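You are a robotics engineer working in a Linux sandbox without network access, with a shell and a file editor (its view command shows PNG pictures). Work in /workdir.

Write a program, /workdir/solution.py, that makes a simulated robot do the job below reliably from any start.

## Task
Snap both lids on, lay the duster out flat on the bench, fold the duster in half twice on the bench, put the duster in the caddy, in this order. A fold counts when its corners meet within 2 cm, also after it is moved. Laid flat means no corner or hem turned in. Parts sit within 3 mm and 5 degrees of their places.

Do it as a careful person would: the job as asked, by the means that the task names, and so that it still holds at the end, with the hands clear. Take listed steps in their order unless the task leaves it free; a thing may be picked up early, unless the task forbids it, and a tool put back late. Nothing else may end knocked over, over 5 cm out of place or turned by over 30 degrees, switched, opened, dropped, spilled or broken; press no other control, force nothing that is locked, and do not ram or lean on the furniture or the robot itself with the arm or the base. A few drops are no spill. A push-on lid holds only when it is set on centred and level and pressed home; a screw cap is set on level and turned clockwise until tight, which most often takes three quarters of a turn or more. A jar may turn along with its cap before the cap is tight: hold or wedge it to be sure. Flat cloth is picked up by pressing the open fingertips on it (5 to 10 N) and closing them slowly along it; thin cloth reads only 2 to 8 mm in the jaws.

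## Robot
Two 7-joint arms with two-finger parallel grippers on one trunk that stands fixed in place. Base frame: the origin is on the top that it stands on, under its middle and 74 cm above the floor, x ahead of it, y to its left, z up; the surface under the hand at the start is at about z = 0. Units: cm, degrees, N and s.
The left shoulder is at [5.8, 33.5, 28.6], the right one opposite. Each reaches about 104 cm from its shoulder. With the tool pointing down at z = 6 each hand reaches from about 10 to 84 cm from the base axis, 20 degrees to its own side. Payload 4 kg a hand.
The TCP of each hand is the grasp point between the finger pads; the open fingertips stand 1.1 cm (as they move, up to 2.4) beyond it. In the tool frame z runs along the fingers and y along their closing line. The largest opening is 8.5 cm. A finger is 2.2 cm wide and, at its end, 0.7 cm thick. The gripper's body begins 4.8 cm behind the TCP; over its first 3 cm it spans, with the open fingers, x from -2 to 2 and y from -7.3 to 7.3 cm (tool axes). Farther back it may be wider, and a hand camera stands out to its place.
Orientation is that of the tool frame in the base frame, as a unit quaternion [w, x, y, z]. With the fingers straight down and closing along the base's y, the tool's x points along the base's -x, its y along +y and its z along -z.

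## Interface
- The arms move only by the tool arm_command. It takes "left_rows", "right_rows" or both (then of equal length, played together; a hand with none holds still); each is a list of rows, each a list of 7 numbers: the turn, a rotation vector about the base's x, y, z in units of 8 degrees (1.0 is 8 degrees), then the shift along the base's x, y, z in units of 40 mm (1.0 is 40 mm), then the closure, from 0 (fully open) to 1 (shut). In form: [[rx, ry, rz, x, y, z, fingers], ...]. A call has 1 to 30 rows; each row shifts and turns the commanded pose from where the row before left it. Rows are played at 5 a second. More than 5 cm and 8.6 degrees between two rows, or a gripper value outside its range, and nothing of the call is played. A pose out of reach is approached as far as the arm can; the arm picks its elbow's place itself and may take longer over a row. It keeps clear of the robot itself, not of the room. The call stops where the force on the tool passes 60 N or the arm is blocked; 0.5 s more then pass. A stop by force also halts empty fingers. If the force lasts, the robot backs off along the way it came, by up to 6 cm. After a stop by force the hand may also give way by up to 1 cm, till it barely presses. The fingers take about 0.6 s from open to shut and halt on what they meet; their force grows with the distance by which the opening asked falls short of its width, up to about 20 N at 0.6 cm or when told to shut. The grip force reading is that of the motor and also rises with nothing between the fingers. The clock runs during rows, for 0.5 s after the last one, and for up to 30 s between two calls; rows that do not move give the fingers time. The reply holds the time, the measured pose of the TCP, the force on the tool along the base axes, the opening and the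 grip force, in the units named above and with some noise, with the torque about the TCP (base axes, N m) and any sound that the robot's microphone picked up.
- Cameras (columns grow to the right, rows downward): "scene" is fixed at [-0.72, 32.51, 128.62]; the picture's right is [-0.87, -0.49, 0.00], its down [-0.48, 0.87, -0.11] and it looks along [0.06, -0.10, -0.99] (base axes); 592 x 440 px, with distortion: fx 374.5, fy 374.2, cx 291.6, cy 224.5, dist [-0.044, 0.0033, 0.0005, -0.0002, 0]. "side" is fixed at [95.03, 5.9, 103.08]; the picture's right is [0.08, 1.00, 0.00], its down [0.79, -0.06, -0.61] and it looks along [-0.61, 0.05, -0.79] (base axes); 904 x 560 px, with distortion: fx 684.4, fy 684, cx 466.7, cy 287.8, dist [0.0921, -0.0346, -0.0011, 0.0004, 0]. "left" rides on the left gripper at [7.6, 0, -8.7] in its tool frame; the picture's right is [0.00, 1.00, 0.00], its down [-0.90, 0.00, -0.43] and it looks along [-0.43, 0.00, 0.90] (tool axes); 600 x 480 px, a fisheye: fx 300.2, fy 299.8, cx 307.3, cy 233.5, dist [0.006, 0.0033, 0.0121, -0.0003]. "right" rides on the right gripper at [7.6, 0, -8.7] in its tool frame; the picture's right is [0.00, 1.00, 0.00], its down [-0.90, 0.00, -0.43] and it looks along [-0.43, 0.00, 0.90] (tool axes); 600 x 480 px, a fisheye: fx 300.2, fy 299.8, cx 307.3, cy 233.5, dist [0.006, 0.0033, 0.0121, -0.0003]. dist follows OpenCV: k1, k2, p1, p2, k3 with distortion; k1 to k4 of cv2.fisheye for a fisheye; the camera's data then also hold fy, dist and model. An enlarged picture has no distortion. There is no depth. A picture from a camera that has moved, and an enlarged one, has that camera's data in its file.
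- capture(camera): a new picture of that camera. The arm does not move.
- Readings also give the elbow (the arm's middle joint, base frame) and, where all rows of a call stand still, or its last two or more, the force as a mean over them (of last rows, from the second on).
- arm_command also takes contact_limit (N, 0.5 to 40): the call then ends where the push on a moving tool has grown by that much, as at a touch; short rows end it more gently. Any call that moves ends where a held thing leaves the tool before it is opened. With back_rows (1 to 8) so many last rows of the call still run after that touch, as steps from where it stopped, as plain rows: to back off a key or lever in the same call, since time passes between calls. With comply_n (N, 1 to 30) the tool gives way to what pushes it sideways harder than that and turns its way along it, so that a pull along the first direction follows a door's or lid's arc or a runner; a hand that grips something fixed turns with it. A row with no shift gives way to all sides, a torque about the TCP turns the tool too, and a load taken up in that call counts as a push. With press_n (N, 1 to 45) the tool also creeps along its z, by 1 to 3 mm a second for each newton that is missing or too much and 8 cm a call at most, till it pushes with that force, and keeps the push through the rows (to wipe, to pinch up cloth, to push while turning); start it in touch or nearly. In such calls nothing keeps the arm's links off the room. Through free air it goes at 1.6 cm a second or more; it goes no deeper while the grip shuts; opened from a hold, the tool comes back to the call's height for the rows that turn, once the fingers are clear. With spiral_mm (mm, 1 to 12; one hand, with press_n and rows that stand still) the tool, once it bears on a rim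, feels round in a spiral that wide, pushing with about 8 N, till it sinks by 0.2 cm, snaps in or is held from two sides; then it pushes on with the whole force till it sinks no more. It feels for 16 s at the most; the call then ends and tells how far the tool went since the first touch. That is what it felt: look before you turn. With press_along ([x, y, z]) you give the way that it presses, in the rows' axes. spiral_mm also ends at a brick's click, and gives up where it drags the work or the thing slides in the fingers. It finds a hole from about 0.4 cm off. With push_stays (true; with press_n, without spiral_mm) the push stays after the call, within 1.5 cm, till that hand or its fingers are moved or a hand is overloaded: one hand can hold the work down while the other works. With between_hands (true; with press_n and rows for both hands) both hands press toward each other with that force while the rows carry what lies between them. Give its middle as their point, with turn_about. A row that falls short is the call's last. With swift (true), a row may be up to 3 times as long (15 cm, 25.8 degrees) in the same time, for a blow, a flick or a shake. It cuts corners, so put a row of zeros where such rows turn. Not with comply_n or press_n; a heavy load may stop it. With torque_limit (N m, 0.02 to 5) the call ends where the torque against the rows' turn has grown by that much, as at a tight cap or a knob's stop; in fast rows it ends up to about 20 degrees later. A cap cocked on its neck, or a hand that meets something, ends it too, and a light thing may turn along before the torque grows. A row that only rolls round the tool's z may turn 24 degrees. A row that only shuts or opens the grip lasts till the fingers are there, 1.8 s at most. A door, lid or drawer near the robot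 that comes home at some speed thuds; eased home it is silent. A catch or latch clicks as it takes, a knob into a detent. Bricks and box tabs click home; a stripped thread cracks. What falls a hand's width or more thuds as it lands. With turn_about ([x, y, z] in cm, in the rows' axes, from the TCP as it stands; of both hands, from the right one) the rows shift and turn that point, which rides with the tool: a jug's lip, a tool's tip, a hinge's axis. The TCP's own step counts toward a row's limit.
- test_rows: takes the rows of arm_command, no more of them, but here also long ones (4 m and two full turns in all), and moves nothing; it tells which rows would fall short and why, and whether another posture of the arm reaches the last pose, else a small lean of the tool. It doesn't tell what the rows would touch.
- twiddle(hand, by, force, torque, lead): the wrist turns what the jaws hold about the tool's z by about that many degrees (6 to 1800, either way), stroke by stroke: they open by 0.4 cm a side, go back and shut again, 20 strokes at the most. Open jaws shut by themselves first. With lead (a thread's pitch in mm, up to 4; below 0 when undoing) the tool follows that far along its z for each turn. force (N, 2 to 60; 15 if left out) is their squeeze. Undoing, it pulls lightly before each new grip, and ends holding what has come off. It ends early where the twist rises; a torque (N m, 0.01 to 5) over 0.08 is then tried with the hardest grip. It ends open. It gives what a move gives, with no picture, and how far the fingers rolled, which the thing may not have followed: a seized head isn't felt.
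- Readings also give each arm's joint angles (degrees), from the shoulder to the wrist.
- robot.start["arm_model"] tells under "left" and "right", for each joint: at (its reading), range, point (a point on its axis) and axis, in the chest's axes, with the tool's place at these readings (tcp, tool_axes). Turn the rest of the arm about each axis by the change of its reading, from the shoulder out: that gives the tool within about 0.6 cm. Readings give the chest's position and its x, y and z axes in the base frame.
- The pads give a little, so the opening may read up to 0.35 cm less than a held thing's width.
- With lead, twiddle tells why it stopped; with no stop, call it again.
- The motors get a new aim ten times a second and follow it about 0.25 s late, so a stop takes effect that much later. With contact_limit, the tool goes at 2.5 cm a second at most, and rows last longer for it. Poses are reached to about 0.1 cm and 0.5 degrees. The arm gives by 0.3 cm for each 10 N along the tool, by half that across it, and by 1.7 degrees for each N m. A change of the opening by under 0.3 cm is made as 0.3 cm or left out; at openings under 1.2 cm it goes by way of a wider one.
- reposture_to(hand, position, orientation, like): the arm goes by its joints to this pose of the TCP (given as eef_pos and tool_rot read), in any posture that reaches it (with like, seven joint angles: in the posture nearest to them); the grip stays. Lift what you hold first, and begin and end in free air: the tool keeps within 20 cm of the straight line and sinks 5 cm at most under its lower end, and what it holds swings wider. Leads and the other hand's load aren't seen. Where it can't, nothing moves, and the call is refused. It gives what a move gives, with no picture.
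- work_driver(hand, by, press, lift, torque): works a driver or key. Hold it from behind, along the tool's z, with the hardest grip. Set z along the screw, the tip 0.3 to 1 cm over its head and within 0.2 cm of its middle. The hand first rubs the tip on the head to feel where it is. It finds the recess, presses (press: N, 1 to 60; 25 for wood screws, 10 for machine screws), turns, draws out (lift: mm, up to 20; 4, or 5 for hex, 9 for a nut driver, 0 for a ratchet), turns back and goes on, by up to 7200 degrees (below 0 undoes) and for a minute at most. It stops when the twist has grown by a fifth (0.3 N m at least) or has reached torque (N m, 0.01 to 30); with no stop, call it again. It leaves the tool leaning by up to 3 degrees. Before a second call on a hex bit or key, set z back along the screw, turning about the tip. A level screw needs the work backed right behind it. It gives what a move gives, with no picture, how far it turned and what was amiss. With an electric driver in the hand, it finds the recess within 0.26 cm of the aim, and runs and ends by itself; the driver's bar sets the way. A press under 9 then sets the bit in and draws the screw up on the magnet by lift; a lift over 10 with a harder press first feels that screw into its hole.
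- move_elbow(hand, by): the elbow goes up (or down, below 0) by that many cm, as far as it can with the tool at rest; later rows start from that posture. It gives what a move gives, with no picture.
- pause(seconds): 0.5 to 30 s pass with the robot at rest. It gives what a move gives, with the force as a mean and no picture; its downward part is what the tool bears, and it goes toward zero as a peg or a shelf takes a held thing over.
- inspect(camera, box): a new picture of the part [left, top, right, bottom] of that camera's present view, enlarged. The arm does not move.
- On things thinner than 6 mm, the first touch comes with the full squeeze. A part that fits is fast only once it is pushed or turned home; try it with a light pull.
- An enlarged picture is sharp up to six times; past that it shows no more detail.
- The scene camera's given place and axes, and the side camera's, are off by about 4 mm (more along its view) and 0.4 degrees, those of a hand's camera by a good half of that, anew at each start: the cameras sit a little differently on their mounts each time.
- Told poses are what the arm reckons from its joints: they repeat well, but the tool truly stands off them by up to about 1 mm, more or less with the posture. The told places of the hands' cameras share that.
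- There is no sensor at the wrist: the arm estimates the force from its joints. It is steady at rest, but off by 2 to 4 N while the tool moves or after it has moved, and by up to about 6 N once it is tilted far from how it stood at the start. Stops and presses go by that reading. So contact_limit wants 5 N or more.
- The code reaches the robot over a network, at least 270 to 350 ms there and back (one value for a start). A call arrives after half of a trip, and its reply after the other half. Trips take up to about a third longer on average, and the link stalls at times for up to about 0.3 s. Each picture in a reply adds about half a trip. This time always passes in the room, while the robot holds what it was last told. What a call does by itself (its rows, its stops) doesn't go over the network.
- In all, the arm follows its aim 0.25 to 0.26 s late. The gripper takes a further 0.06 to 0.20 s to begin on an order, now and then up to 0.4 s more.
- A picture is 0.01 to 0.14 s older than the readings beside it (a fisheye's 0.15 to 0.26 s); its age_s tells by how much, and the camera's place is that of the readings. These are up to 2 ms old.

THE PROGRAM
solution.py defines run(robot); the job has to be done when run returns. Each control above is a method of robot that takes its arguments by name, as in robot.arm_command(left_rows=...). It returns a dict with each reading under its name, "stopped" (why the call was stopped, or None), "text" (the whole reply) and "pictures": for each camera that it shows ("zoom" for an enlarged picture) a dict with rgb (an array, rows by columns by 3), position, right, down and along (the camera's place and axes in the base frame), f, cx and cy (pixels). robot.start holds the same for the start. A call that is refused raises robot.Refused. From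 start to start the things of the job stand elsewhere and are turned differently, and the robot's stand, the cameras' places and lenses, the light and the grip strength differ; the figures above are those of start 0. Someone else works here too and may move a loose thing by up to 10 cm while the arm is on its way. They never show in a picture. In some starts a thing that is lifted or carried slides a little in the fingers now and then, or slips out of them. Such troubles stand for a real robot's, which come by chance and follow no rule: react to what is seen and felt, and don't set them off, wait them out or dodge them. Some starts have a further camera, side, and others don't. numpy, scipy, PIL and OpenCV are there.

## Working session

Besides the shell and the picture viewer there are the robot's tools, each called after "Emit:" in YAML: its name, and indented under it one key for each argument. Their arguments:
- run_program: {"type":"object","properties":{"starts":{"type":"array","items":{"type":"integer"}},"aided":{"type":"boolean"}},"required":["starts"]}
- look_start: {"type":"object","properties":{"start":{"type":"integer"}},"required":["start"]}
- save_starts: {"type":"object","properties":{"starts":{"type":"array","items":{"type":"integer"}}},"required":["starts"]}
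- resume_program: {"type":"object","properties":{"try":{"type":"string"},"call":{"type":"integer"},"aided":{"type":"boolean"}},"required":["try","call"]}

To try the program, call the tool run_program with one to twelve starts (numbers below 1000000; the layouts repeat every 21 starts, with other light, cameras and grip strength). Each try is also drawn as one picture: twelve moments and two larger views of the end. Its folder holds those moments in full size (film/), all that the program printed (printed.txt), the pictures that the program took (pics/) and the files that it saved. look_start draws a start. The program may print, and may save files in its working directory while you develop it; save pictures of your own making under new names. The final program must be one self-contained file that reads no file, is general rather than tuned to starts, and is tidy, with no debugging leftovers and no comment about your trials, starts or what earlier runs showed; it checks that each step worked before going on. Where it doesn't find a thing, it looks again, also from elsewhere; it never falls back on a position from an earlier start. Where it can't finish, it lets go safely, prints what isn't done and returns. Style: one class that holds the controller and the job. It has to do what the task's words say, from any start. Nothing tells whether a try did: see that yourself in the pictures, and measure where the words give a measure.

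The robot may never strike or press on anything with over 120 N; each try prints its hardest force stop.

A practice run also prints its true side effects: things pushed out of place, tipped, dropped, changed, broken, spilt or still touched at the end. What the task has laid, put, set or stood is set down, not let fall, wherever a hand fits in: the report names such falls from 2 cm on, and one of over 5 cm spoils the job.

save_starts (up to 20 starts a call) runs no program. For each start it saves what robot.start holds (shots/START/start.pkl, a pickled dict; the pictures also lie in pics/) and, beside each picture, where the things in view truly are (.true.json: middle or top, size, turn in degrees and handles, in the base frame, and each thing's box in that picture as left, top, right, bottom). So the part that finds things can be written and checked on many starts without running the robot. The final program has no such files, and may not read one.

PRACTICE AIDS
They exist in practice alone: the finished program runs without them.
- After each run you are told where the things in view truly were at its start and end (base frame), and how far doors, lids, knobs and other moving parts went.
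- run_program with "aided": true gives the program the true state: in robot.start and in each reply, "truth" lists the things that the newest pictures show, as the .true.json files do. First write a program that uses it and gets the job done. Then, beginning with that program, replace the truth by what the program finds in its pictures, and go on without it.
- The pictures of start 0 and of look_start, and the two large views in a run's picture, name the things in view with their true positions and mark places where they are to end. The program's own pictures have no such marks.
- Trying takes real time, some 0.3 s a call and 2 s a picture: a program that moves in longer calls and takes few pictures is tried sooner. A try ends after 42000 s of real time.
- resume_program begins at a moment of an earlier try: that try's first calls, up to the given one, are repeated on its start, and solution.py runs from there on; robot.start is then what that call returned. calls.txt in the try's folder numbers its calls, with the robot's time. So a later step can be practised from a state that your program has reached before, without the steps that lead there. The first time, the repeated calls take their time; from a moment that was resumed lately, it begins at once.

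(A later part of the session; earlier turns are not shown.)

```bash
cd /workdir && ls && cat mk.sh && wc -l src/*.py && cat src/head.py src/motion.py
```

```text
__pycache__
an1.py
base.py
e1.py
e2.py
e3.py
f4.sh
f6.sh
fake.py
fe.py
fl.sh
ld.py
lg.sh
ll.py
mk.sh
mont.py
o10.py
o11.py
o4.py
o5.py
o5t.py
o6.py
o7.py
o8.py
o9.py
off1.py
off2.py
off3.py
pics
runs
shots
sm.sh
solution.py
src
src_old1
src_old2
start0
summ.py
t.py
t2.py
v
vw.py
#!/bin/bash
cd /workdir/src; cat head.py shape.py caddy.py motion.py dev.py "$@" > ../solution.py; python3 -m py_compile ../solution.py; date
   131 src/caddy.py
   190 src/cloth.py
    93 src/dev.py
   359 src/edge.py
   141 src/head.py
   211 src/lids.py
   204 src/motion.py
   196 src/shape.py
    54 src/top.py
    23 src/y1.py
    50 src/y2.py
    48 src/y3.py
    46 src/y4.py
    38 src/y5.py
    37 src/y6.py
    38 src/y7.py
    16 src/y8.py
    12 src/y9.py
  1887 total
"""Two-armed job: snap both tin lids on, spread the duster, fold it twice and put it in the caddy.

Units are cm, degrees and N; places are in the robot's base frame.
"""
import itertools
import re

import cv2
import numpy as np
from scipy import ndimage, optimize
from scipy.spatial.transform import Rotation

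STEPS = ('snap both lids on', 'lay the duster out flat', 'fold it in half', 'fold it in half again', 'put it in the caddy')
HANDS = ('left', 'right')
SIGN = {'left': 1, 'right': -1}
TOOL_DOWN = Rotation.from_matrix(np.diag([-1.0, 1.0, -1.0]))
UPPER_ARM, FOREARM, HAND_LENGTH = 42.1, 31.4, 30.95
SHOULDER_AHEAD, SHOULDER_ASIDE = 6.0, 33.0
WRIST_GAP, CAMERA_GAP = 18.3, 17.6
FULL_OPENING = 8.53
# Balls that enclose a hand: toward its camera, along the closing line, behind the TCP, radius.
HAND_BALLS = np.array([[7.6, 0, 9.5, 2.3], [-4.7, 0, 10, 2.6], [0, 5.3, 6, 2.0], [0, -5.3, 6, 2.0],
                       [5.5, 2.5, 18, 3.0], [5.5, -2.5, 18, 3.0], [0, 0, HAND_LENGTH, 7.5]])


def unit(vector):
    return np.asarray(vector, float) / max(np.linalg.norm(vector), 1e-9)


def heading(degrees):
    return np.array([np.cos(np.radians(degrees)), np.sin(np.radians(degrees))])


def bearing(vector):
    return np.degrees(np.arctan2(vector[1], vector[0]))


def wrap(degrees, period=360.0):
    return (degrees + period / 2) % period - period / 2


def left_of(vector):
    return np.array([-vector[1], vector[0]])


def distance(a, b):
    return float(np.linalg.norm(np.subtract(a, b)))


def tip_depth(opening):
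    """How far the fingertips stand beyond the TCP at this opening."""
    return np.sqrt(5.715 ** 2 - (opening / 2 - 0.6) ** 2) - 3.305


def tool_rotation(yaw, lean):
    """Fingers down, turned by yaw; lean (degrees, a level vector) tips the wrist that way."""
    tip = Rotation.from_rotvec([-lean[1], lean[0], 0.0], degrees=True)
    return tip * Rotation.from_euler('z', yaw, degrees=True) * TOOL_DOWN


def up_of(lean):
    """A hand's axis, from the fingertips toward the wrist, at a lean or at each of many."""
    lean = np.radians(lean)
    tilt = np.linalg.norm(lean, axis=-1, keepdims=True)
    return np.concatenate([lean * np.sinc(tilt / np.pi), np.cos(tilt)], -1)


def wrist_of(aim):
    return aim[..., :3] + HAND_LENGTH * up_of(aim[..., 4:6])


def tilt_of(aim):
    return aim[4:6] @ heading(aim[3])


def middle_of(points):
    return np.mean(list(points), axis=0)


def tip_aims(xy, height, yaw, opening, tilts, pitches):
    """Aims that hold the fingertips at a place, tilted about their closing line and pitched along it."""
    lean = np.outer(tilts, heading(yaw)) + np.outer(pitches, heading(yaw + 90))
    up, depth = up_of(lean), tip_depth(opening)
    heel = 1.1 * np.abs(np.sin(np.radians(tilts))) + (0.75 + opening / 2) * np.abs(np.sin(np.radians(pitches)))
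    return np.column_stack([xy + up[:, :2] * (depth - 0.5), height + depth * up[:, 2] + heel,
                            np.full(len(lean), yaw), lean, np.full(len(lean), opening)])


def hand_balls(aims):
    """The middles of the balls that enclose a hand, at each of these aims."""
    up = up_of(aims[:, 4:6])
    closing = np.cross(up, np.column_stack([*heading(aims[:, 3]), np.zeros(len(aims))]))
    closing /= np.linalg.norm(closing, axis=1, keepdims=True)
    return aims[:, None, :3] + HAND_BALLS[:, :3] @ np.stack([np.cross(up, closing), closing, up], 1)


def row_between(aim, goal):
    turn = tool_rotation(goal[3], goal[4:6]) * tool_rotation(aim[3], aim[4:6]).inv()
    row = [*(turn.as_rotvec(degrees=True) / 8), *((goal[:3] - aim[:3]) / 4), np.clip(1 - goal[6] / FULL_OPENING, 0, 1)]
    return [float(value) for value in row]


def project(picture, points):
    """Pixels at which points of the base frame show in a picture."""
    offset = np.asarray(points, float) - picture['position']
    x, y, z = offset @ picture['right'], offset @ picture['down'], offset @ picture['along']
    k = picture.get('dist')
    if picture.get('model') == 'fisheye':
        radius = np.hypot(x, y) + 1e-12
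        angle = np.arctan2(radius, z)
        scale = angle * np.polyval([k[3], k[2], k[1], k[0], 1.0], angle ** 2) / radius
        u, v = x * scale, y * scale
    else:
        u, v = x / np.maximum(z, 1e-3), y / np.maximum(z, 1e-3)
        if k is not None:
            r2 = np.minimum(u * u + v * v, 2.0)
            scale = np.polyval([k[4], k[1], k[0], 1.0], r2)
            u, v = (u * scale + 2 * k[2] * u * v + k[3] * (r2 + 2 * u * u),
                    v * scale + k[2] * (r2 + 2 * v * v) + 2 * k[3] * u * v)
    return np.stack([picture['cx'] + picture['f'] * u, picture['cy'] + picture.get('fy', picture['f']) * v], -1)


def sample(picture, points):
    """Colours of a picture at a grid of points, and which of the points it shows."""
    pixels = project(picture, points).astype(np.float32)
    rows, columns = picture['rgb'].shape[:2]
    shown = (pixels[..., 0] > 1) & (pixels[..., 0] < columns - 2) & (pixels[..., 1] > 1) & (pixels[..., 1] < rows - 2)
    colours = cv2.remap(picture['rgb'].astype(np.float32), pixels[..., 0], pixels[..., 1], cv2.INTER_LINEAR)
    return colours, shown


def yellowness(colours):
    logs = np.log(colours + 4.0)
    return 2 * logs[..., 1] - logs[..., 0] - logs[..., 2]


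def top_view(picture, low, high, height, step):
    """The picture redrawn from above on the level plane at this height; rows run along x."""
    x, y = np.meshgrid(np.arange(low[0], high[0], step), np.arange(low[1], high[1], step), indexing='ij')
    return sample(picture, np.stack([x, y, np.full_like(x, height)], -1))


class Job:
    """The controller of both arms, and the job that it does with them.

    A hand's aim is [x, y, z, yaw, lean_x, lean_y, opening]. Yaw is kept unwrapped so that the
    wrist never turns through its stop.
    """

    def __init__(self, robot):
        self.robot = robot
        self.reading = robot.start
        self.shoulder, self.aim = {}, {}
        chest = np.array(robot.start['chest position'])
        for hand in HANDS:
            self.shoulder[hand] = chest + [SHOULDER_AHEAD, SIGN[hand] * SHOULDER_ASIDE, 0.0]
            opening = self.opening(hand)
            self.aim[hand] = np.array([0, 0, 0, 0, 0, 0, 0.0 if opening < 1.5 else min(opening, FULL_OPENING)])
            self.resync(hand)
        self.wall = -np.inf
        self.front_edge = self.caddy = None
        self.snapped, self.lid_fast = False, [False, False]

    # ------------------------------------------------------------------ readings

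    def position(self, hand):
        return np.array(self.reading[hand + '_eef_pos'], float)

    def opening(self, hand):
        return self.reading[hand + '_gripper_width']

    def holds(self, hand):
        return self.opening(hand) > self.aim[hand][6] + 0.06

    def force(self, hand):
        return np.array(self.reading[hand + '_contact_force'], float)

    def azimuth(self, hand, point):
        return bearing(np.asarray(point[:2]) - self.shoulder[hand][:2])

    def resync(self, hand):
        """Take the measured pose as the hand's aim."""
        w, x, y, z = self.reading[hand + '_tool_rot']
        rotation = Rotation.from_quat([x, y, z, w])
        up = -rotation.apply([0, 0, 1])
        lean = unit(up[:2]) * np.degrees(np.arccos(np.clip(up[2], -1, 1)))
        yaw = (tool_rotation(0, lean).inv() * rotation).as_rotvec(degrees=True)[2]
        roll = self.reading[hand + '_joint angles'][6] * -SIGN[hand]
        about = self.azimuth(hand, self.position(hand)) + roll - 180
        self.aim[hand][:6] = [*self.position(hand), about + wrap(-yaw - about), *lean]

    # ------------------------------------------------------------------ reach

    def in_reach(self, hand, aims, margin=0.0):
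        """Which of these aims keep the elbow and the wrist's bend in range, and the hand clear of the room."""
        wrist = wrist_of(aims) - self.shoulder[hand]
        span, level = np.linalg.norm(wrist, axis=1), np.linalg.norm(wrist[:, :2], axis=1)
        bend = np.arccos(np.clip((span ** 2 + FOREARM ** 2 - UPPER_ARM ** 2) / (2 * span * FOREARM), -1, 1))
        rise = np.arcsin(wrist[:, 2] / span) - bend
        forearm = np.column_stack([wrist[:, :2] * (np.cos(rise) / level)[:, None], np.sin(rise)])
        kink = np.degrees(np.arccos(np.clip(-(forearm * up_of(aims[:, 4:6])).sum(1), -1, 1)))
        return (span > 24.9 + margin) & (span < 72.6 - margin) & (level > 14) & (kink < 113 - margin) & self.in_clear(aims)

    def in_clear(self, aims):
        """Which of these aims keep a hand's bulk off the wall, the bench and the caddy."""
        balls, radius = hand_balls(aims), HAND_BALLS[:, 3]
        ground = np.zeros(balls.shape[:2])
        if self.caddy is not None:
            local = in_caddy(self.caddy, balls[..., :2])
            over = (np.abs(local) < CADDY_SIZE / 2 + radius[:, None]).all(-1)
            ground = over * np.where(local[..., 1] > SHELF_FROM - radius, LIDS_TOP, CADDY_TOP)
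        return ((balls[..., 1] - radius > self.wall) & (balls[..., 2] - radius > ground)).all(1)

    def pose(self, hand, xy, z, yaw=None, opening=None, lean=(0.0, 0.0)):
        """An aim at this place, which departs from the given lean only as far as reach demands."""
        aim = self.aim[hand]
        aim = np.array([*xy[:2], z, aim[3] if yaw is None else yaw, *lean, aim[6] if opening is None else opening])
        extra = np.stack(np.meshgrid(*[np.arange(-44, 45, 2.0)] * 2), -1).reshape(-1, 2)
        aims = np.tile(aim, (len(extra), 1))
        aims[:, 4:6] += extra
        reached = self.in_reach(hand, aims)
        return aims[reached][np.argmin(np.linalg.norm(extra[reached], axis=1))] if reached.any() else aim

    def yaw_for(self, hand, xy, yaw, period=360.0, prefer=-180.0):
        """The turn equal to yaw (within the period) that is nearest a chosen point of the wrist's range."""
        middle = self.azimuth(hand, xy) + prefer
        return middle + wrap(yaw - middle, period)

    def tip_poses(self, places, height, opening, tilts=None, pitch=(0.0, 0.0), stiffness=None):
        """Aims that put fingertips at places {hand: (xy, yaw)} with the wrists apart, and their cost; or None.

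        The hands keep as near as they can to tilts, one for each, and to pitch, a level vector.
        The pitch gives way only where it has a stiffness, which weighs it against the tilt.
        """
        gives = [0] if stiffness is None else [0, -3, 3, -6, 6, -10, 10, -15, 15, -21, 21, -28, 28, -36, 36]
        tilt, give = (grid.ravel() for grid in np.meshgrid(np.arange(-36, 37, 2.0), gives))
        aims, costs = [], []
        for hand, (xy, yaw) in places.items():
            choices = tip_aims(xy, height, yaw, opening, tilt, heading(yaw + 90) @ pitch + give)
            reached = self.in_reach(hand, choices, 0.3)
            if abs(yaw - self.azimuth(hand, xy) + 180) > 168 or not reached.any():
                return None
            aims.append(choices[reached])
            costs.append(((tilt - (tilts[hand] if tilts else 0.0)) ** 2 + (stiffness or 0.0) * give ** 2)[reached])
        cost = costs[0]
        if len(places) == 2:
            gaps = np.linalg.norm(wrist_of(aims[0])[:, None] - wrist_of(aims[1])[None], axis=2)
            (first, yaw), (second, other_yaw) = places.values()
            span, line = distance(first, second), unit(second - first)
            camera_between = max(-heading(yaw) @ line, heading(other_yaw) @ line) > 0.5
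            needed = max(WRIST_GAP, camera_between * (span + 2.8 * (CAMERA_GAP - span)))
            cost = np.where(gaps > needed, costs[0][:, None] + costs[1][None], np.inf)
        if np.isinf(cost.min()):
            return None
        best = np.unravel_index(np.argmin(cost), cost.shape)
        return {**{hand: choices[index] for hand, choices, index in zip(places, aims, best)}, 'cost': np.sqrt(cost.min())}

    # ------------------------------------------------------------------ motion

    def paths(self, legs, step, turn_step):
        """Each hand's aims, one a row, through waypoints; a leg may give its own step or rows."""
        hands = [hand for hand in HANDS if any(hand in leg for leg in legs)]
        paths = {hand: [self.aim[hand]] for hand in hands}
        for leg in legs:
            count = leg.get('rows', 1)
            for hand in hands:
                change = leg.get(hand, paths[hand][-1]) - paths[hand][-1]
                turn = abs(change[3]) + np.linalg.norm(change[4:6])
                count = max(count, np.linalg.norm(change[:3]) / leg.get('step', step), turn / turn_step)
            for hand in hands:
                last = paths[hand][-1]
                paths[hand] += list(np.linspace(last, leg.get(hand, last), int(np.ceil(count - 1e-6)) + 1)[1:])
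        return paths

    def can_move(self, *legs):
        """Whether the robot finds every one of these waypoints in reach."""
        paths = self.paths([{hand: leg[hand] for hand in HANDS if hand in leg} for leg in legs], 40.0, 70.0)
        rows = {hand + '_rows': [row_between(*pair) for pair in zip(path, path[1:])][:30] for hand, path in paths.items()}
        text = self.robot.test_rows(**rows)['text']
        if 'every row is in reach' not in text: self.note('TEST', text[:300])  #DEV
        return 'every row is in reach' in text

    def move(self, *legs, step=4.5, holding=(), **options):
        """Go through waypoints, each of which gives hands their next aim. True if the hands got there.

        Cloth that only brushes past the fingers can end a call; the move then goes on, unless one
        of the hands named as holding has come empty.
        """
        paths = self.paths(legs, step, 8.2)
        last = len(next(iter(paths.values()))) - 1
        for first in range(0, last, 30):
            parts = {hand: path[first:first + 31] for hand, path in paths.items()}
            rows = {hand + '_rows': [row_between(*pair) for pair in zip(part, part[1:])] for hand, part in parts.items()}
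            self.reading = self.robot.arm_command(**rows, **options)
            self.aim.update({hand: part[-1].copy() for hand, part in parts.items()})
            self.snapped |= bool(re.search(r'heard:.*snap', self.reading['text']))
            self.trace(paths, options)  #DEV
            held = all(map(self.holds, holding))
            if self.reading['stopped'] or any(distance(self.aim[hand][:3], self.position(hand)) > 1.5 for hand in parts):
                for hand in parts:
                    self.resync(hand)
                brushed = re.search(r'row (\d+)[^;]*left the tool', self.reading['text'])
                rest = range(min(first + int(brushed[1]) + 1, last), last + 1) if brushed and held else ()
                return bool(rest) and self.move(*({hand: paths[hand][row] for hand in paths} for row in rest), holding=holding, **options)
            if not held:
                return False
        return True

    def straighten(self, hand):
        """Bring an arm whose elbow has swung aside back to its upright posture."""
        if abs(self.reading[hand + '_joint angles'][2]) < 45:
            return
        aim = self.park(hand)
        aim[3] = self.yaw_for(hand, aim[:2], aim[3], 360.0)
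        sense, azimuth = -SIGN[hand], self.azimuth(hand, aim[:2])
        x, y, z, w = tool_rotation(aim[3], aim[4:6]).as_quat()
        like = [sense * azimuth, 20.0, 0.0, 90.0, 0.0, 70.0, sense * (aim[3] - azimuth + 180)]
        try:
            self.reading = self.robot.reposture_to(hand=hand, position=aim[:3].tolist(), orientation=[w, x, y, z], like=like)
        except self.robot.Refused as error:
            self.note('REPOSTURE refused', error)  #DEV
            return
        self.note('REPOSTURE', hand, self.reading[hand + '_joint angles'], self.reading['text'][:200])  #DEV
        self.resync(hand)

    def shifted(self, hand, x=0.0, y=0.0, z=0.0, opening=None):
        aim = self.aim[hand] + [x, y, z, 0, 0, 0, 0]
        if opening is not None:
            aim[6] = opening
        return aim

    def picture(self, camera):
        reply = self.robot.capture(camera=camera)
        self.truth = reply.get('truth', self.truth)  #DEV
        return reply['pictures'][camera]

    def enlarged(self, camera, view, points):
        """An enlarged picture of the part of a camera's view that holds these points."""
        pixels = project(view, points)
        rows, columns = view['rgb'].shape[:2]
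        low, high = np.maximum(pixels.min(0), 0), np.minimum(pixels.max(0), [columns - 1, rows - 1])
        reply = self.robot.inspect(camera=camera, box=[int(value) for value in (*low, *high)])
        self.truth = reply.get('truth', self.truth)  #DEV
        return reply['pictures']['zoom']
```

```bash
cd /workdir && cat src/shape.py src/caddy.py src/dev.py
```

```text
SIDE = 31.2
LAYER = 0.12
PINCH = 4.6
GATHERED = 1.3
SCOOP_PITCH, OVERHANG, INSET, TAB = 28.0, 1.3, 1.9, 2.4
CELL = 0.15
WORK_LOW, WORK_HIGH = np.array([8.0, -62.0]), np.array([66.0, 62.0])


def cloth_mask(picture, height):
    """The largest yellow patch on the bench as a top-view mask, and whether all of it is in view."""
    colours, shown = top_view(picture, WORK_LOW, WORK_HIGH, height, CELL)
    colours = cv2.GaussianBlur(colours, (0, 0), 0.7)
    yellow = yellowness(colours)
    warm = shown & (colours[..., 0] > 1.25 * colours[..., 2]) & (colours[..., 0] > 50) & (np.abs(yellow - 0.1) < 0.2)
    wood = np.median(yellow[warm]) if warm.any() else 0.1
    mask = ndimage.binary_opening((yellow > wood + 0.17) & shown & (colours[..., 0] > 35), iterations=1)
    labels, count = ndimage.label(ndimage.binary_closing(mask, iterations=3))
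    if count == 0:
        return None, False
    mask = ndimage.binary_fill_holes(labels == 1 + np.argmax(np.bincount(labels.ravel())[1:]))
    if mask.sum() * CELL ** 2 < 50:
        return None, False
    rim = ndimage.binary_dilation(mask, iterations=5) & ~mask
    hidden = ~shown | (colours[..., 0] < 0.3 * np.median(colours[..., 0][mask]))
    return mask, (rim & hidden).sum() < 0.03 * rim.sum()


def outline_of(mask, spacing=0.25):
    """The edge of a mask as evenly spaced points, anticlockwise seen from above."""
    contour = max(cv2.findContours(mask.astype(np.uint8), cv2.RETR_EXTERNAL, cv2.CHAIN_APPROX_NONE)[0], key=len)
    points = ndimage.gaussian_filter1d(contour[:, 0, ::-1] * CELL + WORK_LOW, 1.5, axis=0, mode='wrap')
    if cv2.contourArea(points.astype(np.float32), oriented=True) < 0:
        points = points[::-1]
    closed = np.vstack([points, points[:1]])
    along = np.r_[0, np.cumsum(np.linalg.norm(np.diff(closed, axis=0), axis=1))]
    marks = np.arange(0, along[-1], spacing)
    return np.stack([np.interp(marks, along, closed[:, axis]) for axis in (0, 1)], -1)


def area_of(outline):
    return cv2.contourArea(outline.astype(np.float32))


def tips_of(outline, reach=14):
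    """The outline's convex corners, each with its place, its angle and the way into the cloth."""
    ahead, behind = np.roll(outline, -reach, 0) - outline, np.roll(outline, reach, 0) - outline
    angles = (bearing(behind.T) - bearing(ahead.T)) % 360
    tips = []
    for index in np.flatnonzero((angles == ndimage.minimum_filter1d(angles, 17, mode='wrap')) & (angles < 150)):
        inward = heading(bearing(ahead[index]) + angles[index] / 2)
        tips.append({'index': index, 'point': outline[index], 'angle': angles[index], 'inward': inward})
    return tips


def whole_edges(outline, tips, corner):
    """Pairs of tips that may lie on one hem, each after its doubt; corner is a tip known to be the cloth's own."""
    pairs = []
    for first, second in itertools.permutations(tips, 2):
        steps = (second['index'] - first['index']) % len(outline)
        length = distance(first['point'], second['point'])
        if not 0.55 * SIDE < length < 1.25 * SIDE or steps > len(outline) / 2:
            continue
        stretch = np.roll(outline, -first['index'], 0)[:steps] - first['point']
        bow = stretch @ left_of(unit(second['point'] - first['point']))
        doubt = (max(0.0, SIDE - 1.0 - length) / 2.5 + max(0.0, length - SIDE - 0.7) / 1.0
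                 + max(0.0, -bow.min() - 0.4) / 0.8 + max(0.0, bow.max() - 1.0) / 2.0)
        for tip in (first, second):
            if corner and tip['index'] == corner['index']:
                doubt -= 1.0
            else:
                doubt += max(0.0, tip['angle'] - 98) / 15 + max(0.0, 80 - tip['angle']) / 25
        pairs.append((doubt, first, second))
    return pairs


def front_hem(outline):
    """The two ends, anticlockwise, of a clean hem that faces about +x; or None."""
    pairs = [(doubt, first['point'], second['point']) for doubt, first, second in whole_edges(outline, tips_of(outline), None)
             if doubt < 1.5 and abs(bearing(second['point'] - first['point']) - 90) < 30]
    return min(pairs, key=lambda pair: pair[0])[1:] if pairs else None


def straight_run(outline, index, sense):
    """For how many points the outline runs straight on from an index, anticlockwise (sense 1) or clockwise."""
    points = outline[(index + sense * np.arange(min(4 * int(SIDE), len(outline) // 2))) % len(outline)]
    for count in range(16, len(points)):
        off = (points[4:count] - points[4]) @ left_of(unit(points[count] - points[4]))
        if (sense * off).min() < -0.7 or (sense * off).max() > 1.1:
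            return count - 6
    return len(points) - 1


def trailing_tip(outline, laid):
    """The tip that came down first as the duster was laid, which is one of its own corners."""
    return min(tips_of(outline), key=lambda tip: tip['point'] @ laid['way'] + 0.04 * abs(tip['angle'] - 85), default=None)


def hold_points(outline, laid):
    """Pairs of points to hang the duster from, anticlockwise along its outline, the most promising first.

    Best are the two ends of a hem. Next best is a corner with a point far along one of its hems.
    The side by which it was last held is left out: it may be a fold that only looks like a hem.
    """
    tips = tips_of(outline)
    tail = trailing_tip(outline, laid) if laid else None
    if laid:
        head = (outline @ laid['way']).max()
        held = lambda tip: tip['point'] @ laid['way'] > head - (7.0 if laid['hands'] == 2 else 4.0)
    pairs = []
    for doubt, first, second in whole_edges(outline, tips, tail):
        count = held(first) + held(second) if laid else 0
        if count < (laid['hands'] if laid else 1):
            pairs.append((doubt + 1.0 * count + 1.5 * (not laid), first['point'], second['point']))
    for sense in (1, -1) if tail else ():
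        run = straight_run(outline, tail['index'], sense)
        far = outline[(tail['index'] + sense * max(run - 4, 72)) % len(outline)]
        pairs.append((5.0 - run / 60, *(tail['point'], far)[::sense]))
    return [pair[1:] for pair in sorted(pairs, key=lambda pair: pair[0]) if pair[0] < (5.0 if tail else 3.0)]


def drag_tips(outline, laid, misses):
    """Tips to drag the duster by, the likeliest corner first; each miss moves on to the next."""
    tail = trailing_tip(outline, laid) if laid else None
    tips = sorted(tips_of(outline), key=lambda tip: abs(tip['angle'] - 65) - 100 * (tail is not None and tip['index'] == tail['index']))
    middle = outline.mean(axis=0)
    tips += [{'point': point, 'inward': unit(middle - point)} for point in outline[::len(outline) // 8]]
    return tips[misses % len(tips):] + tips[:misses % len(tips)]


def pinch_spot(outline, point, yaw, opening, caution):
    """The place nearest to a point of the outline where fingers turned by yaw find enough cloth between them."""
    axes, step = np.array([heading(yaw), heading(yaw + 90)]), 0.1
    patch = np.zeros((241, 241), np.uint8)
    cv2.fillPoly(patch, [np.round((outline - point) @ axes.T / step + 120).astype(np.int32)], 1)
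    cover = cv2.blur(patch.astype(np.float32), (int((2.9 + 2 * caution) / step) | 1, int((opening + 1.5 + caution) / step) | 1))
    across, along = (np.indices(patch.shape) - 120) * step
    cost = np.hypot(along, across) + 7.5 * (1 - cover) + 20 * np.maximum(0, 0.6 - cover)
    best = np.unravel_index(np.argmin(cost), cost.shape)
    return point + np.array([along[best], across[best]]) @ axes


def fit_quad(outline):
    """The four corners, anticlockwise, of the straight-sided figure that fits an outline best."""
    quad = cv2.boxPoints(cv2.minAreaRect(outline.astype(np.float32))).astype(float)
    if cv2.contourArea(quad.astype(np.float32), oriented=True) < 0:
        quad = quad[::-1]
    for band in (2.5, 1.0):
        lines = []
        for start, end in zip(quad, np.roll(quad, -1, 0)):
            way = unit(end - start)
            along, off = (outline - start) @ way, (outline - start) @ left_of(way)
            near = (np.abs(off) < band) & (np.abs(along / distance(start, end) - 0.5) < 0.38)
            if near.sum() < 8:
                return quad
            line = cv2.fitLine(outline[near].astype(np.float32), cv2.DIST_HUBER, 0.15, 0.01, 0.01).ravel()
            normal = left_of(line[:2])
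            lines.append([*normal, normal @ line[2:]])
        lines = np.array(lines, float)
        quad = np.array([np.linalg.lstsq(lines[[k - 1, k], :2], lines[[k - 1, k], 2], rcond=None)[0] for k in range(4)])
    return quad


def side_lengths(quad):
    return np.linalg.norm(np.roll(quad, -1, 0) - quad, axis=1)


def flat_faults(outline):
    """How far an outline falls short of the spread square: at its worst corner, and along its hems."""
    quad = fit_quad(outline)
    corner = max(np.linalg.norm(outline - point, axis=1).min() for point in quad)
    dent = max(cv2.pointPolygonTest(quad.astype(np.float32), (float(x), float(y)), True) for x, y in outline)
    return corner, max(dent, np.abs(side_lengths(quad) - SIDE).max())


def fold_fault(outline, layers):
    """How far the worst side of an outline is from that of the duster folded in so many layers."""
    wanted = SIDE / 2 * np.array([1, 1, 4 / layers, 4 / layers])
    return np.abs(np.sort(side_lengths(fit_quad(outline))) - wanted).max()


def corner_of(mask, guess, outward):
    """The corner of a squarely lying cloth that is near a guess and points outward (the signs of x and y); or the guess."""
    offsets = (guess - np.argwhere(mask) * CELL - WORK_LOW) * outward
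    offsets = offsets[(np.abs(offsets - 2.0) < 5.5).all(1)]
    found = []
    for axis in (0, 1):
        edges = [offsets[np.abs(offsets[:, 1 - axis] - across) < 0.3, axis].min(initial=9.0) for across in (1.5, 2.2, 2.9, 3.6, 4.3)]
        found.append(np.median(edges) + 0.1)
    return guess - outward * np.where(np.abs(found) < 3.0, found, 0.0)


def overhang_of(length):
    """How far cloth of this length is to jut over the edge; the short, twice folded duster is stiffer."""
    return OVERHANG + 0.6 * (length < 0.6 * SIDE)

CADDY_SIZE = np.array([27.0, 30.0])
TRAY_SIZE, TRAY_MIDDLE, TRAY_FLOOR = np.array([25.8, 21.6]), np.array([0.0, -3.6]), 0.6
CADDY_TOP, LIDS_TOP, SHELF_FROM, SHELF_TOP = 2.6, 5.4, 7.5, 2.2
TINS = np.array([[-3.6, 11.0], [3.6, 11.0]])
RIM_RADIUS, RIM_TOP = 1.71, 4.6
LID_RADIUS, LID_HEIGHT, LID_SEAT, LID_ASIDE = 2.25, 1.5, 4.0, 5.3


def in_caddy(caddy, xy):
    """A point in the frame of a caddy [x, y, yaw]: along its shelf, and toward the shelf."""
    return (np.asarray(xy) - caddy[:2]) @ np.array([heading(caddy[2]), heading(caddy[2] + 90)]).T


def from_caddy(caddy, local):
    return caddy[:2] + np.asarray(local) @ np.array([heading(caddy[2]), heading(caddy[2] + 90)])


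def caddy_corners(caddy):
    return from_caddy(caddy, CADDY_SIZE / 2 * np.array([[1, 1], [-1, 1], [-1, -1], [1, -1]]))


def tints(picture, height):
    """Top views of how much brighter, redder and greyer than the bench things are; nan where they are out of view."""
    colours, shown = top_view(picture, WORK_LOW, WORK_HIGH, height, CELL)
    red, green, blue = np.moveaxis(np.log(cv2.GaussianBlur(colours, (0, 0), 0.7) + 4.0), -1, 0)
    wood = shown & (np.abs(red - blue - 0.6) < 0.35) & (red - green < 0.35) & (red > 4.0)
    return [np.where(shown, tint - np.median(tint[wood if wood.any() else shown]), np.nan) for tint in (red, red - green, blue - red)]


def bench_bounds(picture):
    """The x of the bench's front edge and the y of the wall on its right, where its wood gives way to grey; or None."""
    grey = np.maximum(tints(picture, 0.0)[2], 0.0)

    def first_step(rows):
        beyond = ndimage.uniform_filter1d(np.nan_to_num(rows), 10, axis=0, origin=-5)
        rises = np.where(np.isnan(rows[20:] + rows[:-20]), np.nan, beyond[10:-10] - beyond[:-20])
        rises = [np.percentile(row[~np.isnan(row)], 35) if (~np.isnan(row)).sum() > 100 else 0.0 for row in rises]
        return (np.argmax(rises) + 9.5) * CELL if max(rises) > 0.06 else None

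    ahead = first_step(grey)
    if ahead is None:
        return None
    aside = first_step(grey[:int(ahead / CELL)].T[::-1])
    return WORK_LOW[0] + ahead, WORK_LOW[1] + (grey.shape[1] - 1) * CELL - aside if aside else -np.inf


def find_caddy(picture):
    """The middle of the reddish patch in a picture, or None; and the caddy [x, y, yaw] if that is all of it, or None."""
    red = tints(picture, 0.6 * CADDY_TOP)[1]
    labels, count = ndimage.label(ndimage.binary_opening(red > 0.15, iterations=2))
    sizes = np.bincount(labels.ravel(), minlength=2)[1:] * CELL ** 2
    if sizes.max() < 60:
        return None, None
    points = np.argwhere(np.isin(labels, 1 + np.flatnonzero(sizes > 0.15 * sizes.max()))) * CELL + WORK_LOW
    middle, size, yaw = cv2.minAreaRect(points.astype(np.float32))
    if np.abs(np.sort(size) - CADDY_SIZE - 0.3).max() > 1.6:
        return np.array(middle), None
    caddies = [np.array([*middle, wrap(yaw + 90 * (size[0] > size[1]) + turn)]) for turn in (0, 180)]
    return np.array(middle), max(caddies, key=lambda caddy: sum(rim_near(picture, tin)[1] for tin in from_caddy(caddy, TINS)))


def caddy_gone(picture, caddy):
    """Whether a picture shows bare bench where the caddy stood."""
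    bright, red, grey = tints(picture, 0.6 * CADDY_TOP)
    bare = np.argwhere((bright > -0.5) & (red < 0.1) & (np.abs(grey) < 0.2)) * CELL + WORK_LOW
    return (np.abs(in_caddy(caddy, bare)) < CADDY_SIZE / 2 - 1.0).all(1).sum() * CELL ** 2 > 35


def rim_near(picture, guess, reach=1.5):
    """The place near a guess where a tin's rim, or a lid on it, shows greyest; and how grey."""
    shifts = np.stack(np.meshgrid(*[np.arange(-reach, reach + 0.01, 0.1)] * 2), -1).reshape(-1, 2)
    greys = []
    for radius in (RIM_RADIUS + 0.1, RIM_RADIUS - 0.35):
        xy = guess + shifts[:, None] + radius * heading(np.arange(0, 360, 15.0)).T
        colours, shown = sample(picture, np.dstack([xy, np.full(xy.shape[:2], RIM_TOP)]))
        greys.append(np.where(shown, (colours[..., 2] + 4) / (colours[..., 0] + 4), 0.0).mean(1))
    best = np.argmax(greys[0] - 0.6 * greys[1])
    return guess + shifts[best], greys[0][best]


def fit_round(picture, guess, lid, reach=0.5):
    """Where a lid's foot, or else the mouth of a tin, lies near a guess (x, y, z); or None.

    Its known size tells how far it is from the camera.
    """
    outward, place = heading(np.arange(0, 360, 4.0)).T, np.array(guess, float)
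    camera, radius = picture['position'], LID_RADIUS if lid else RIM_RADIUS
    for band in (reach, 0.5, 0.25, 0.2):
        offsets = np.arange(-band - 0.1, band + 0.1, 0.02)
        spread = ((place[:2] + radius * outward - camera[:2]) * outward).sum(1)
        heights = place[2] + lid * LID_HEIGHT * (spread > 0)
        xy = place[:2] + (radius + offsets)[None, :, None] * outward[:, None]
        colours, shown = sample(picture, np.dstack([xy, np.broadcast_to(heights[:, None], xy.shape[:2])]))
        signal = colours @ ([2.0, 0.0, -1.0] if lid else [-0.8, 0.0, 2.0])
        response = ndimage.gaussian_filter1d(signal, 3.0, axis=1, order=1, mode='nearest')[:, 5:-5]
        strength = response.max(1) * shown.all(1)
        peaks = (response == ndimage.maximum_filter1d(response, 9, axis=1)) & (response >= (0.95 if lid else 0.4) * strength[:, None])
        found, good = offsets[5:-5][peaks.argmax(1)], strength > max(0.2 * np.percentile(strength, 80), 2.5)
        slopes = np.column_stack([outward, spread / (camera[2] - heights)])[good]
        if good.sum() < 25:
            return None
        fit = optimize.least_squares(lambda shift: np.r_[slopes @ shift - found[good], 0.15 * (shift[2] + place[2] - guess[2])],
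                                     np.zeros(3), loss='cauchy', f_scale=band / 6)
        place += fit.x
    return place if (np.abs(fit.fun[:-1]) < 0.06).sum() > 25 else None


def foot_height(caddy, xy):
    """The height at which a lid rests at this place."""
    local = in_caddy(caddy, xy)
    if (np.abs(local) > CADDY_SIZE / 2).any():
        return 0.0
    if np.linalg.norm(TINS - local, axis=1).min() < LID_RADIUS:
        return LID_SEAT
    return SHELF_TOP if local[1] > SHELF_FROM else TRAY_FLOOR


def find_lids(picture, caddy):
    """The feet (x, y, z) of the lids that a picture shows: grey discs with wood round them."""
    level, camera = SHELF_TOP + LID_HEIGHT / 2, picture['position']
    bright, _, grey = tints(picture, level)
    inside = ndimage.gaussian_filter(ndimage.distance_transform_edt((bright < -0.1) & (grey > 0.2)) * CELL, 2.0)
    lids = []
    for index in np.argwhere((inside == ndimage.maximum_filter(inside, 21)) & (np.abs(inside - 0.9 * LID_RADIUS) < 0.65)):
        ring = np.clip(index + (LID_RADIUS + 1.2) / CELL * heading(np.arange(0, 360, 10)).T, 0, np.array(grey.shape) - 1).astype(int)
        if (grey[tuple(ring.T)] < 0.15).mean() > 0.6:
            spot = index * CELL + WORK_LOW
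            foot = foot_height(caddy, spot)
            lids.append(np.array([*(camera[:2] + (spot - camera[:2]) * (camera[2] - foot - LID_HEIGHT / 2) / (camera[2] - level)), foot]))
    return lids
    truth = None
    t0 = None
    def note(self, *a):
        with open('log.txt', 'a') as f: print(*a, file=f)
    def trace(self, paths, options):
        import time
        r = self.reading
        if r.get('truth'): self.truth = r['truth']
        now = time.time(); self.t0 = self.t0 or now
        s = f"  . t={r['clock']} ({now-self.t0:.0f}s)"
        for h in paths:
            s += f" {h[0].upper()} {np.round(self.position(h),1).tolist()} y{self.aim[h][3]:.0f} l{np.linalg.norm(self.aim[h][4:6]):.0f} F{np.round(self.force(h)).astype(int).tolist()} w{self.opening(h)} g{r[h+'_grip_force']}"
            e = distance(self.position(h), self.aim[h][:3])
            if e > 0.5 and not r['stopped']: s += f' OFF{e:.1f}'
        if options: s += ' ' + str(options)
        ex = [l for l in r['text'].split('\n') if not l.startswith(('left_', 'right_', 'chest', 'clock', 'right joints', 'left joints'))]
        self.note(s, ' | '.join(ex)[:330])
    def things(self, name):
        return [t for t in (self.truth or self.robot.start.get('truth') or []) if t['name'] == name]
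    def lid_note(self, tag, picture, **k):
        import pickle
        f = lambda v: np.round(np.array(v, float), 2).tolist() if v is not None else None
        self.note('LID', tag, {a: f(b) for a, b in k.items()}, 'true', [(t['centre'][:2], t['foot_top_z'][0], t['tilt']) for t in self.things('pot lid')])
        if picture is not None:
            self.nsave += 1
            pickle.dump(dict(pic=picture, truth=self.truth), open(f'l{self.nsave:02d}_{tag}.pkl', 'wb'))
    def du(self, tag=''):
        t = self.things('duster')
        if not t: return None
        t = t[0]
        c = np.array(t['own_corners']); d = lambda i, j: round(distance(c[i], c[j]), 1)
        self.note('DUSTER', tag, 'own', t['own_corners'], 'open', t['lies_open'], 'top', t['top_z'], 'sides', d(0, 1), d(1, 2), d(2, 3), d(3, 0), 'diag', d(0, 2), d(1, 3))
        return np.array(t['own_corners'])
    nsave = 0
    def dump(self, pic, tag, marks=(), low=(14, -14), high=(60, 54), outline=None):
        import pickle
        self.nsave += 1
        t = self.things('duster')
        col, _ = top_view(pic, low, high, 0.2, 0.125)
        im = np.ascontiguousarray(col.clip(0, 255).astype(np.uint8)[:, :, ::-1])
        px = lambda p: (int((p[1]-low[1])*8), int((p[0]-low[0])*8))
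        if outline is not None:
            for p in outline[::2]: im[min(max(px(p)[1], 0), im.shape[0]-1), min(max(px(p)[0], 0), im.shape[1]-1)] = 0
        if t:
            for k, c in enumerate(t[0]['own_corners']):
                cv2.circle(im, px(c), 3, (255, 0, 0), 1); cv2.putText(im, f'{k}', px(np.add(c, 0.5)), 0, 0.6, (255, 0, 0), 2)
        for m in marks: cv2.circle(im, px(m), 6, (0, 0, 255), 2)
        cv2.imwrite(f'v{self.nsave:02d}_{tag}.png', im)
        pickle.dump(dict(pic=pic, truth=t), open(f'v{self.nsave:02d}_{tag}.pkl', 'wb'))
    def true_caddy(self):
        t = [t for t in self.things('caddy') if 'top' in t]
        if not t: return np.zeros(3)
        t = t[0]
        return np.array([*(t['top'][:2] + 3.6 * heading(t['yaw'] + 270)), wrap(t['yaw'] + 180)])
    def true_wall(self):
        t = self.things('bench') or [t for t in self.robot.start.get('truth', []) if t['name'] == 'bench']
        return t[0]['top'][1] - 81 + 0.7 if t else 0
    def gaps(self, tag, way):
        if not self.things('duster'): return
        c = np.array(self.things('duster')[0]['own_corners']); r = (c - c.mean(0))
        d = sorted(round(distance(a, b), 1) for a, b in itertools.combinations(c, 2))
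        self.note('GAPS', tag, 'along', (r[:, :2] @ way).round(1), 'across', (r[:, :2] @ left_of(way)).round(1), 'z', c[:, 2], 'top', self.things('duster')[0]['top_z'], 'max', d[1] if d[-1] > 25 else d[-1])
    def halves(self, plan):
        if not self.things('duster'): return
        c = np.array(self.things('duster')[0]['own_corners'])[:, :2]; m = np.mean([self.position(h)[:2] for h in HANDS], 0)
        self.note('HALVES', ((c - m) @ heading(plan['line'] - 90)).round(1))
    def key(self):
        return int(round(self.robot.start['pictures']['scene']['position'][0]*100 + self.robot.start['pictures']['scene']['position'][1]*100))

    views = {}
    def peek(self, tag, centre, size=9.0, camera='side'):
        if camera not in self.views or camera in HANDS:
            try: self.views[camera] = self.picture(camera)
            except self.robot.Refused: camera = 'scene'; self.views[camera] = self.picture(camera)
        view = self.views[camera]
        c = np.array([*centre[:2], centre[2] if len(centre) > 2 else 1.5])
        pts = [c + size*(a*np.array(view['right']) + b*np.array(view['down'])) for a in (-1, 1) for b in (-.75, .75)]
        z = self.enlarged(camera, view, pts)
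        self.nsave += 1
        cv2.imwrite(f'p{self.nsave:02d}_{tag}.png', cv2.resize(z['rgb'][:, :, ::-1], (480, 360), interpolation=cv2.INTER_AREA))
    filming = False
    def film(self, tag):
        if self.filming:
            hs = [h for h in HANDS if self.opening(h) < 7] or HANDS
            c = np.mean([self.position(h) for h in hs], 0)
            self.peek(tag, [c[0], c[1], max(2, c[2] - 4)], 18.0)
    lagging = False
    def lag(self, tag, plan):
        if not self.lagging or not self.things('duster'): return
        c = np.array(self.things('duster')[0]['own_corners'])[:, :2]; ax = heading(plan['line'] - 90)
        if self.lagging == 2: self.peek(f'{tag}', self.position('left') - [0, 0, 1.5], 4.5, 'left')
        if tag is None: self.c0 = c; return
        self.note('LAG', tag, ((c - self.c0) @ ax).round(1), [self.opening(h) for h in HANDS], [round(self.force(h)[2]) for h in HANDS])
```

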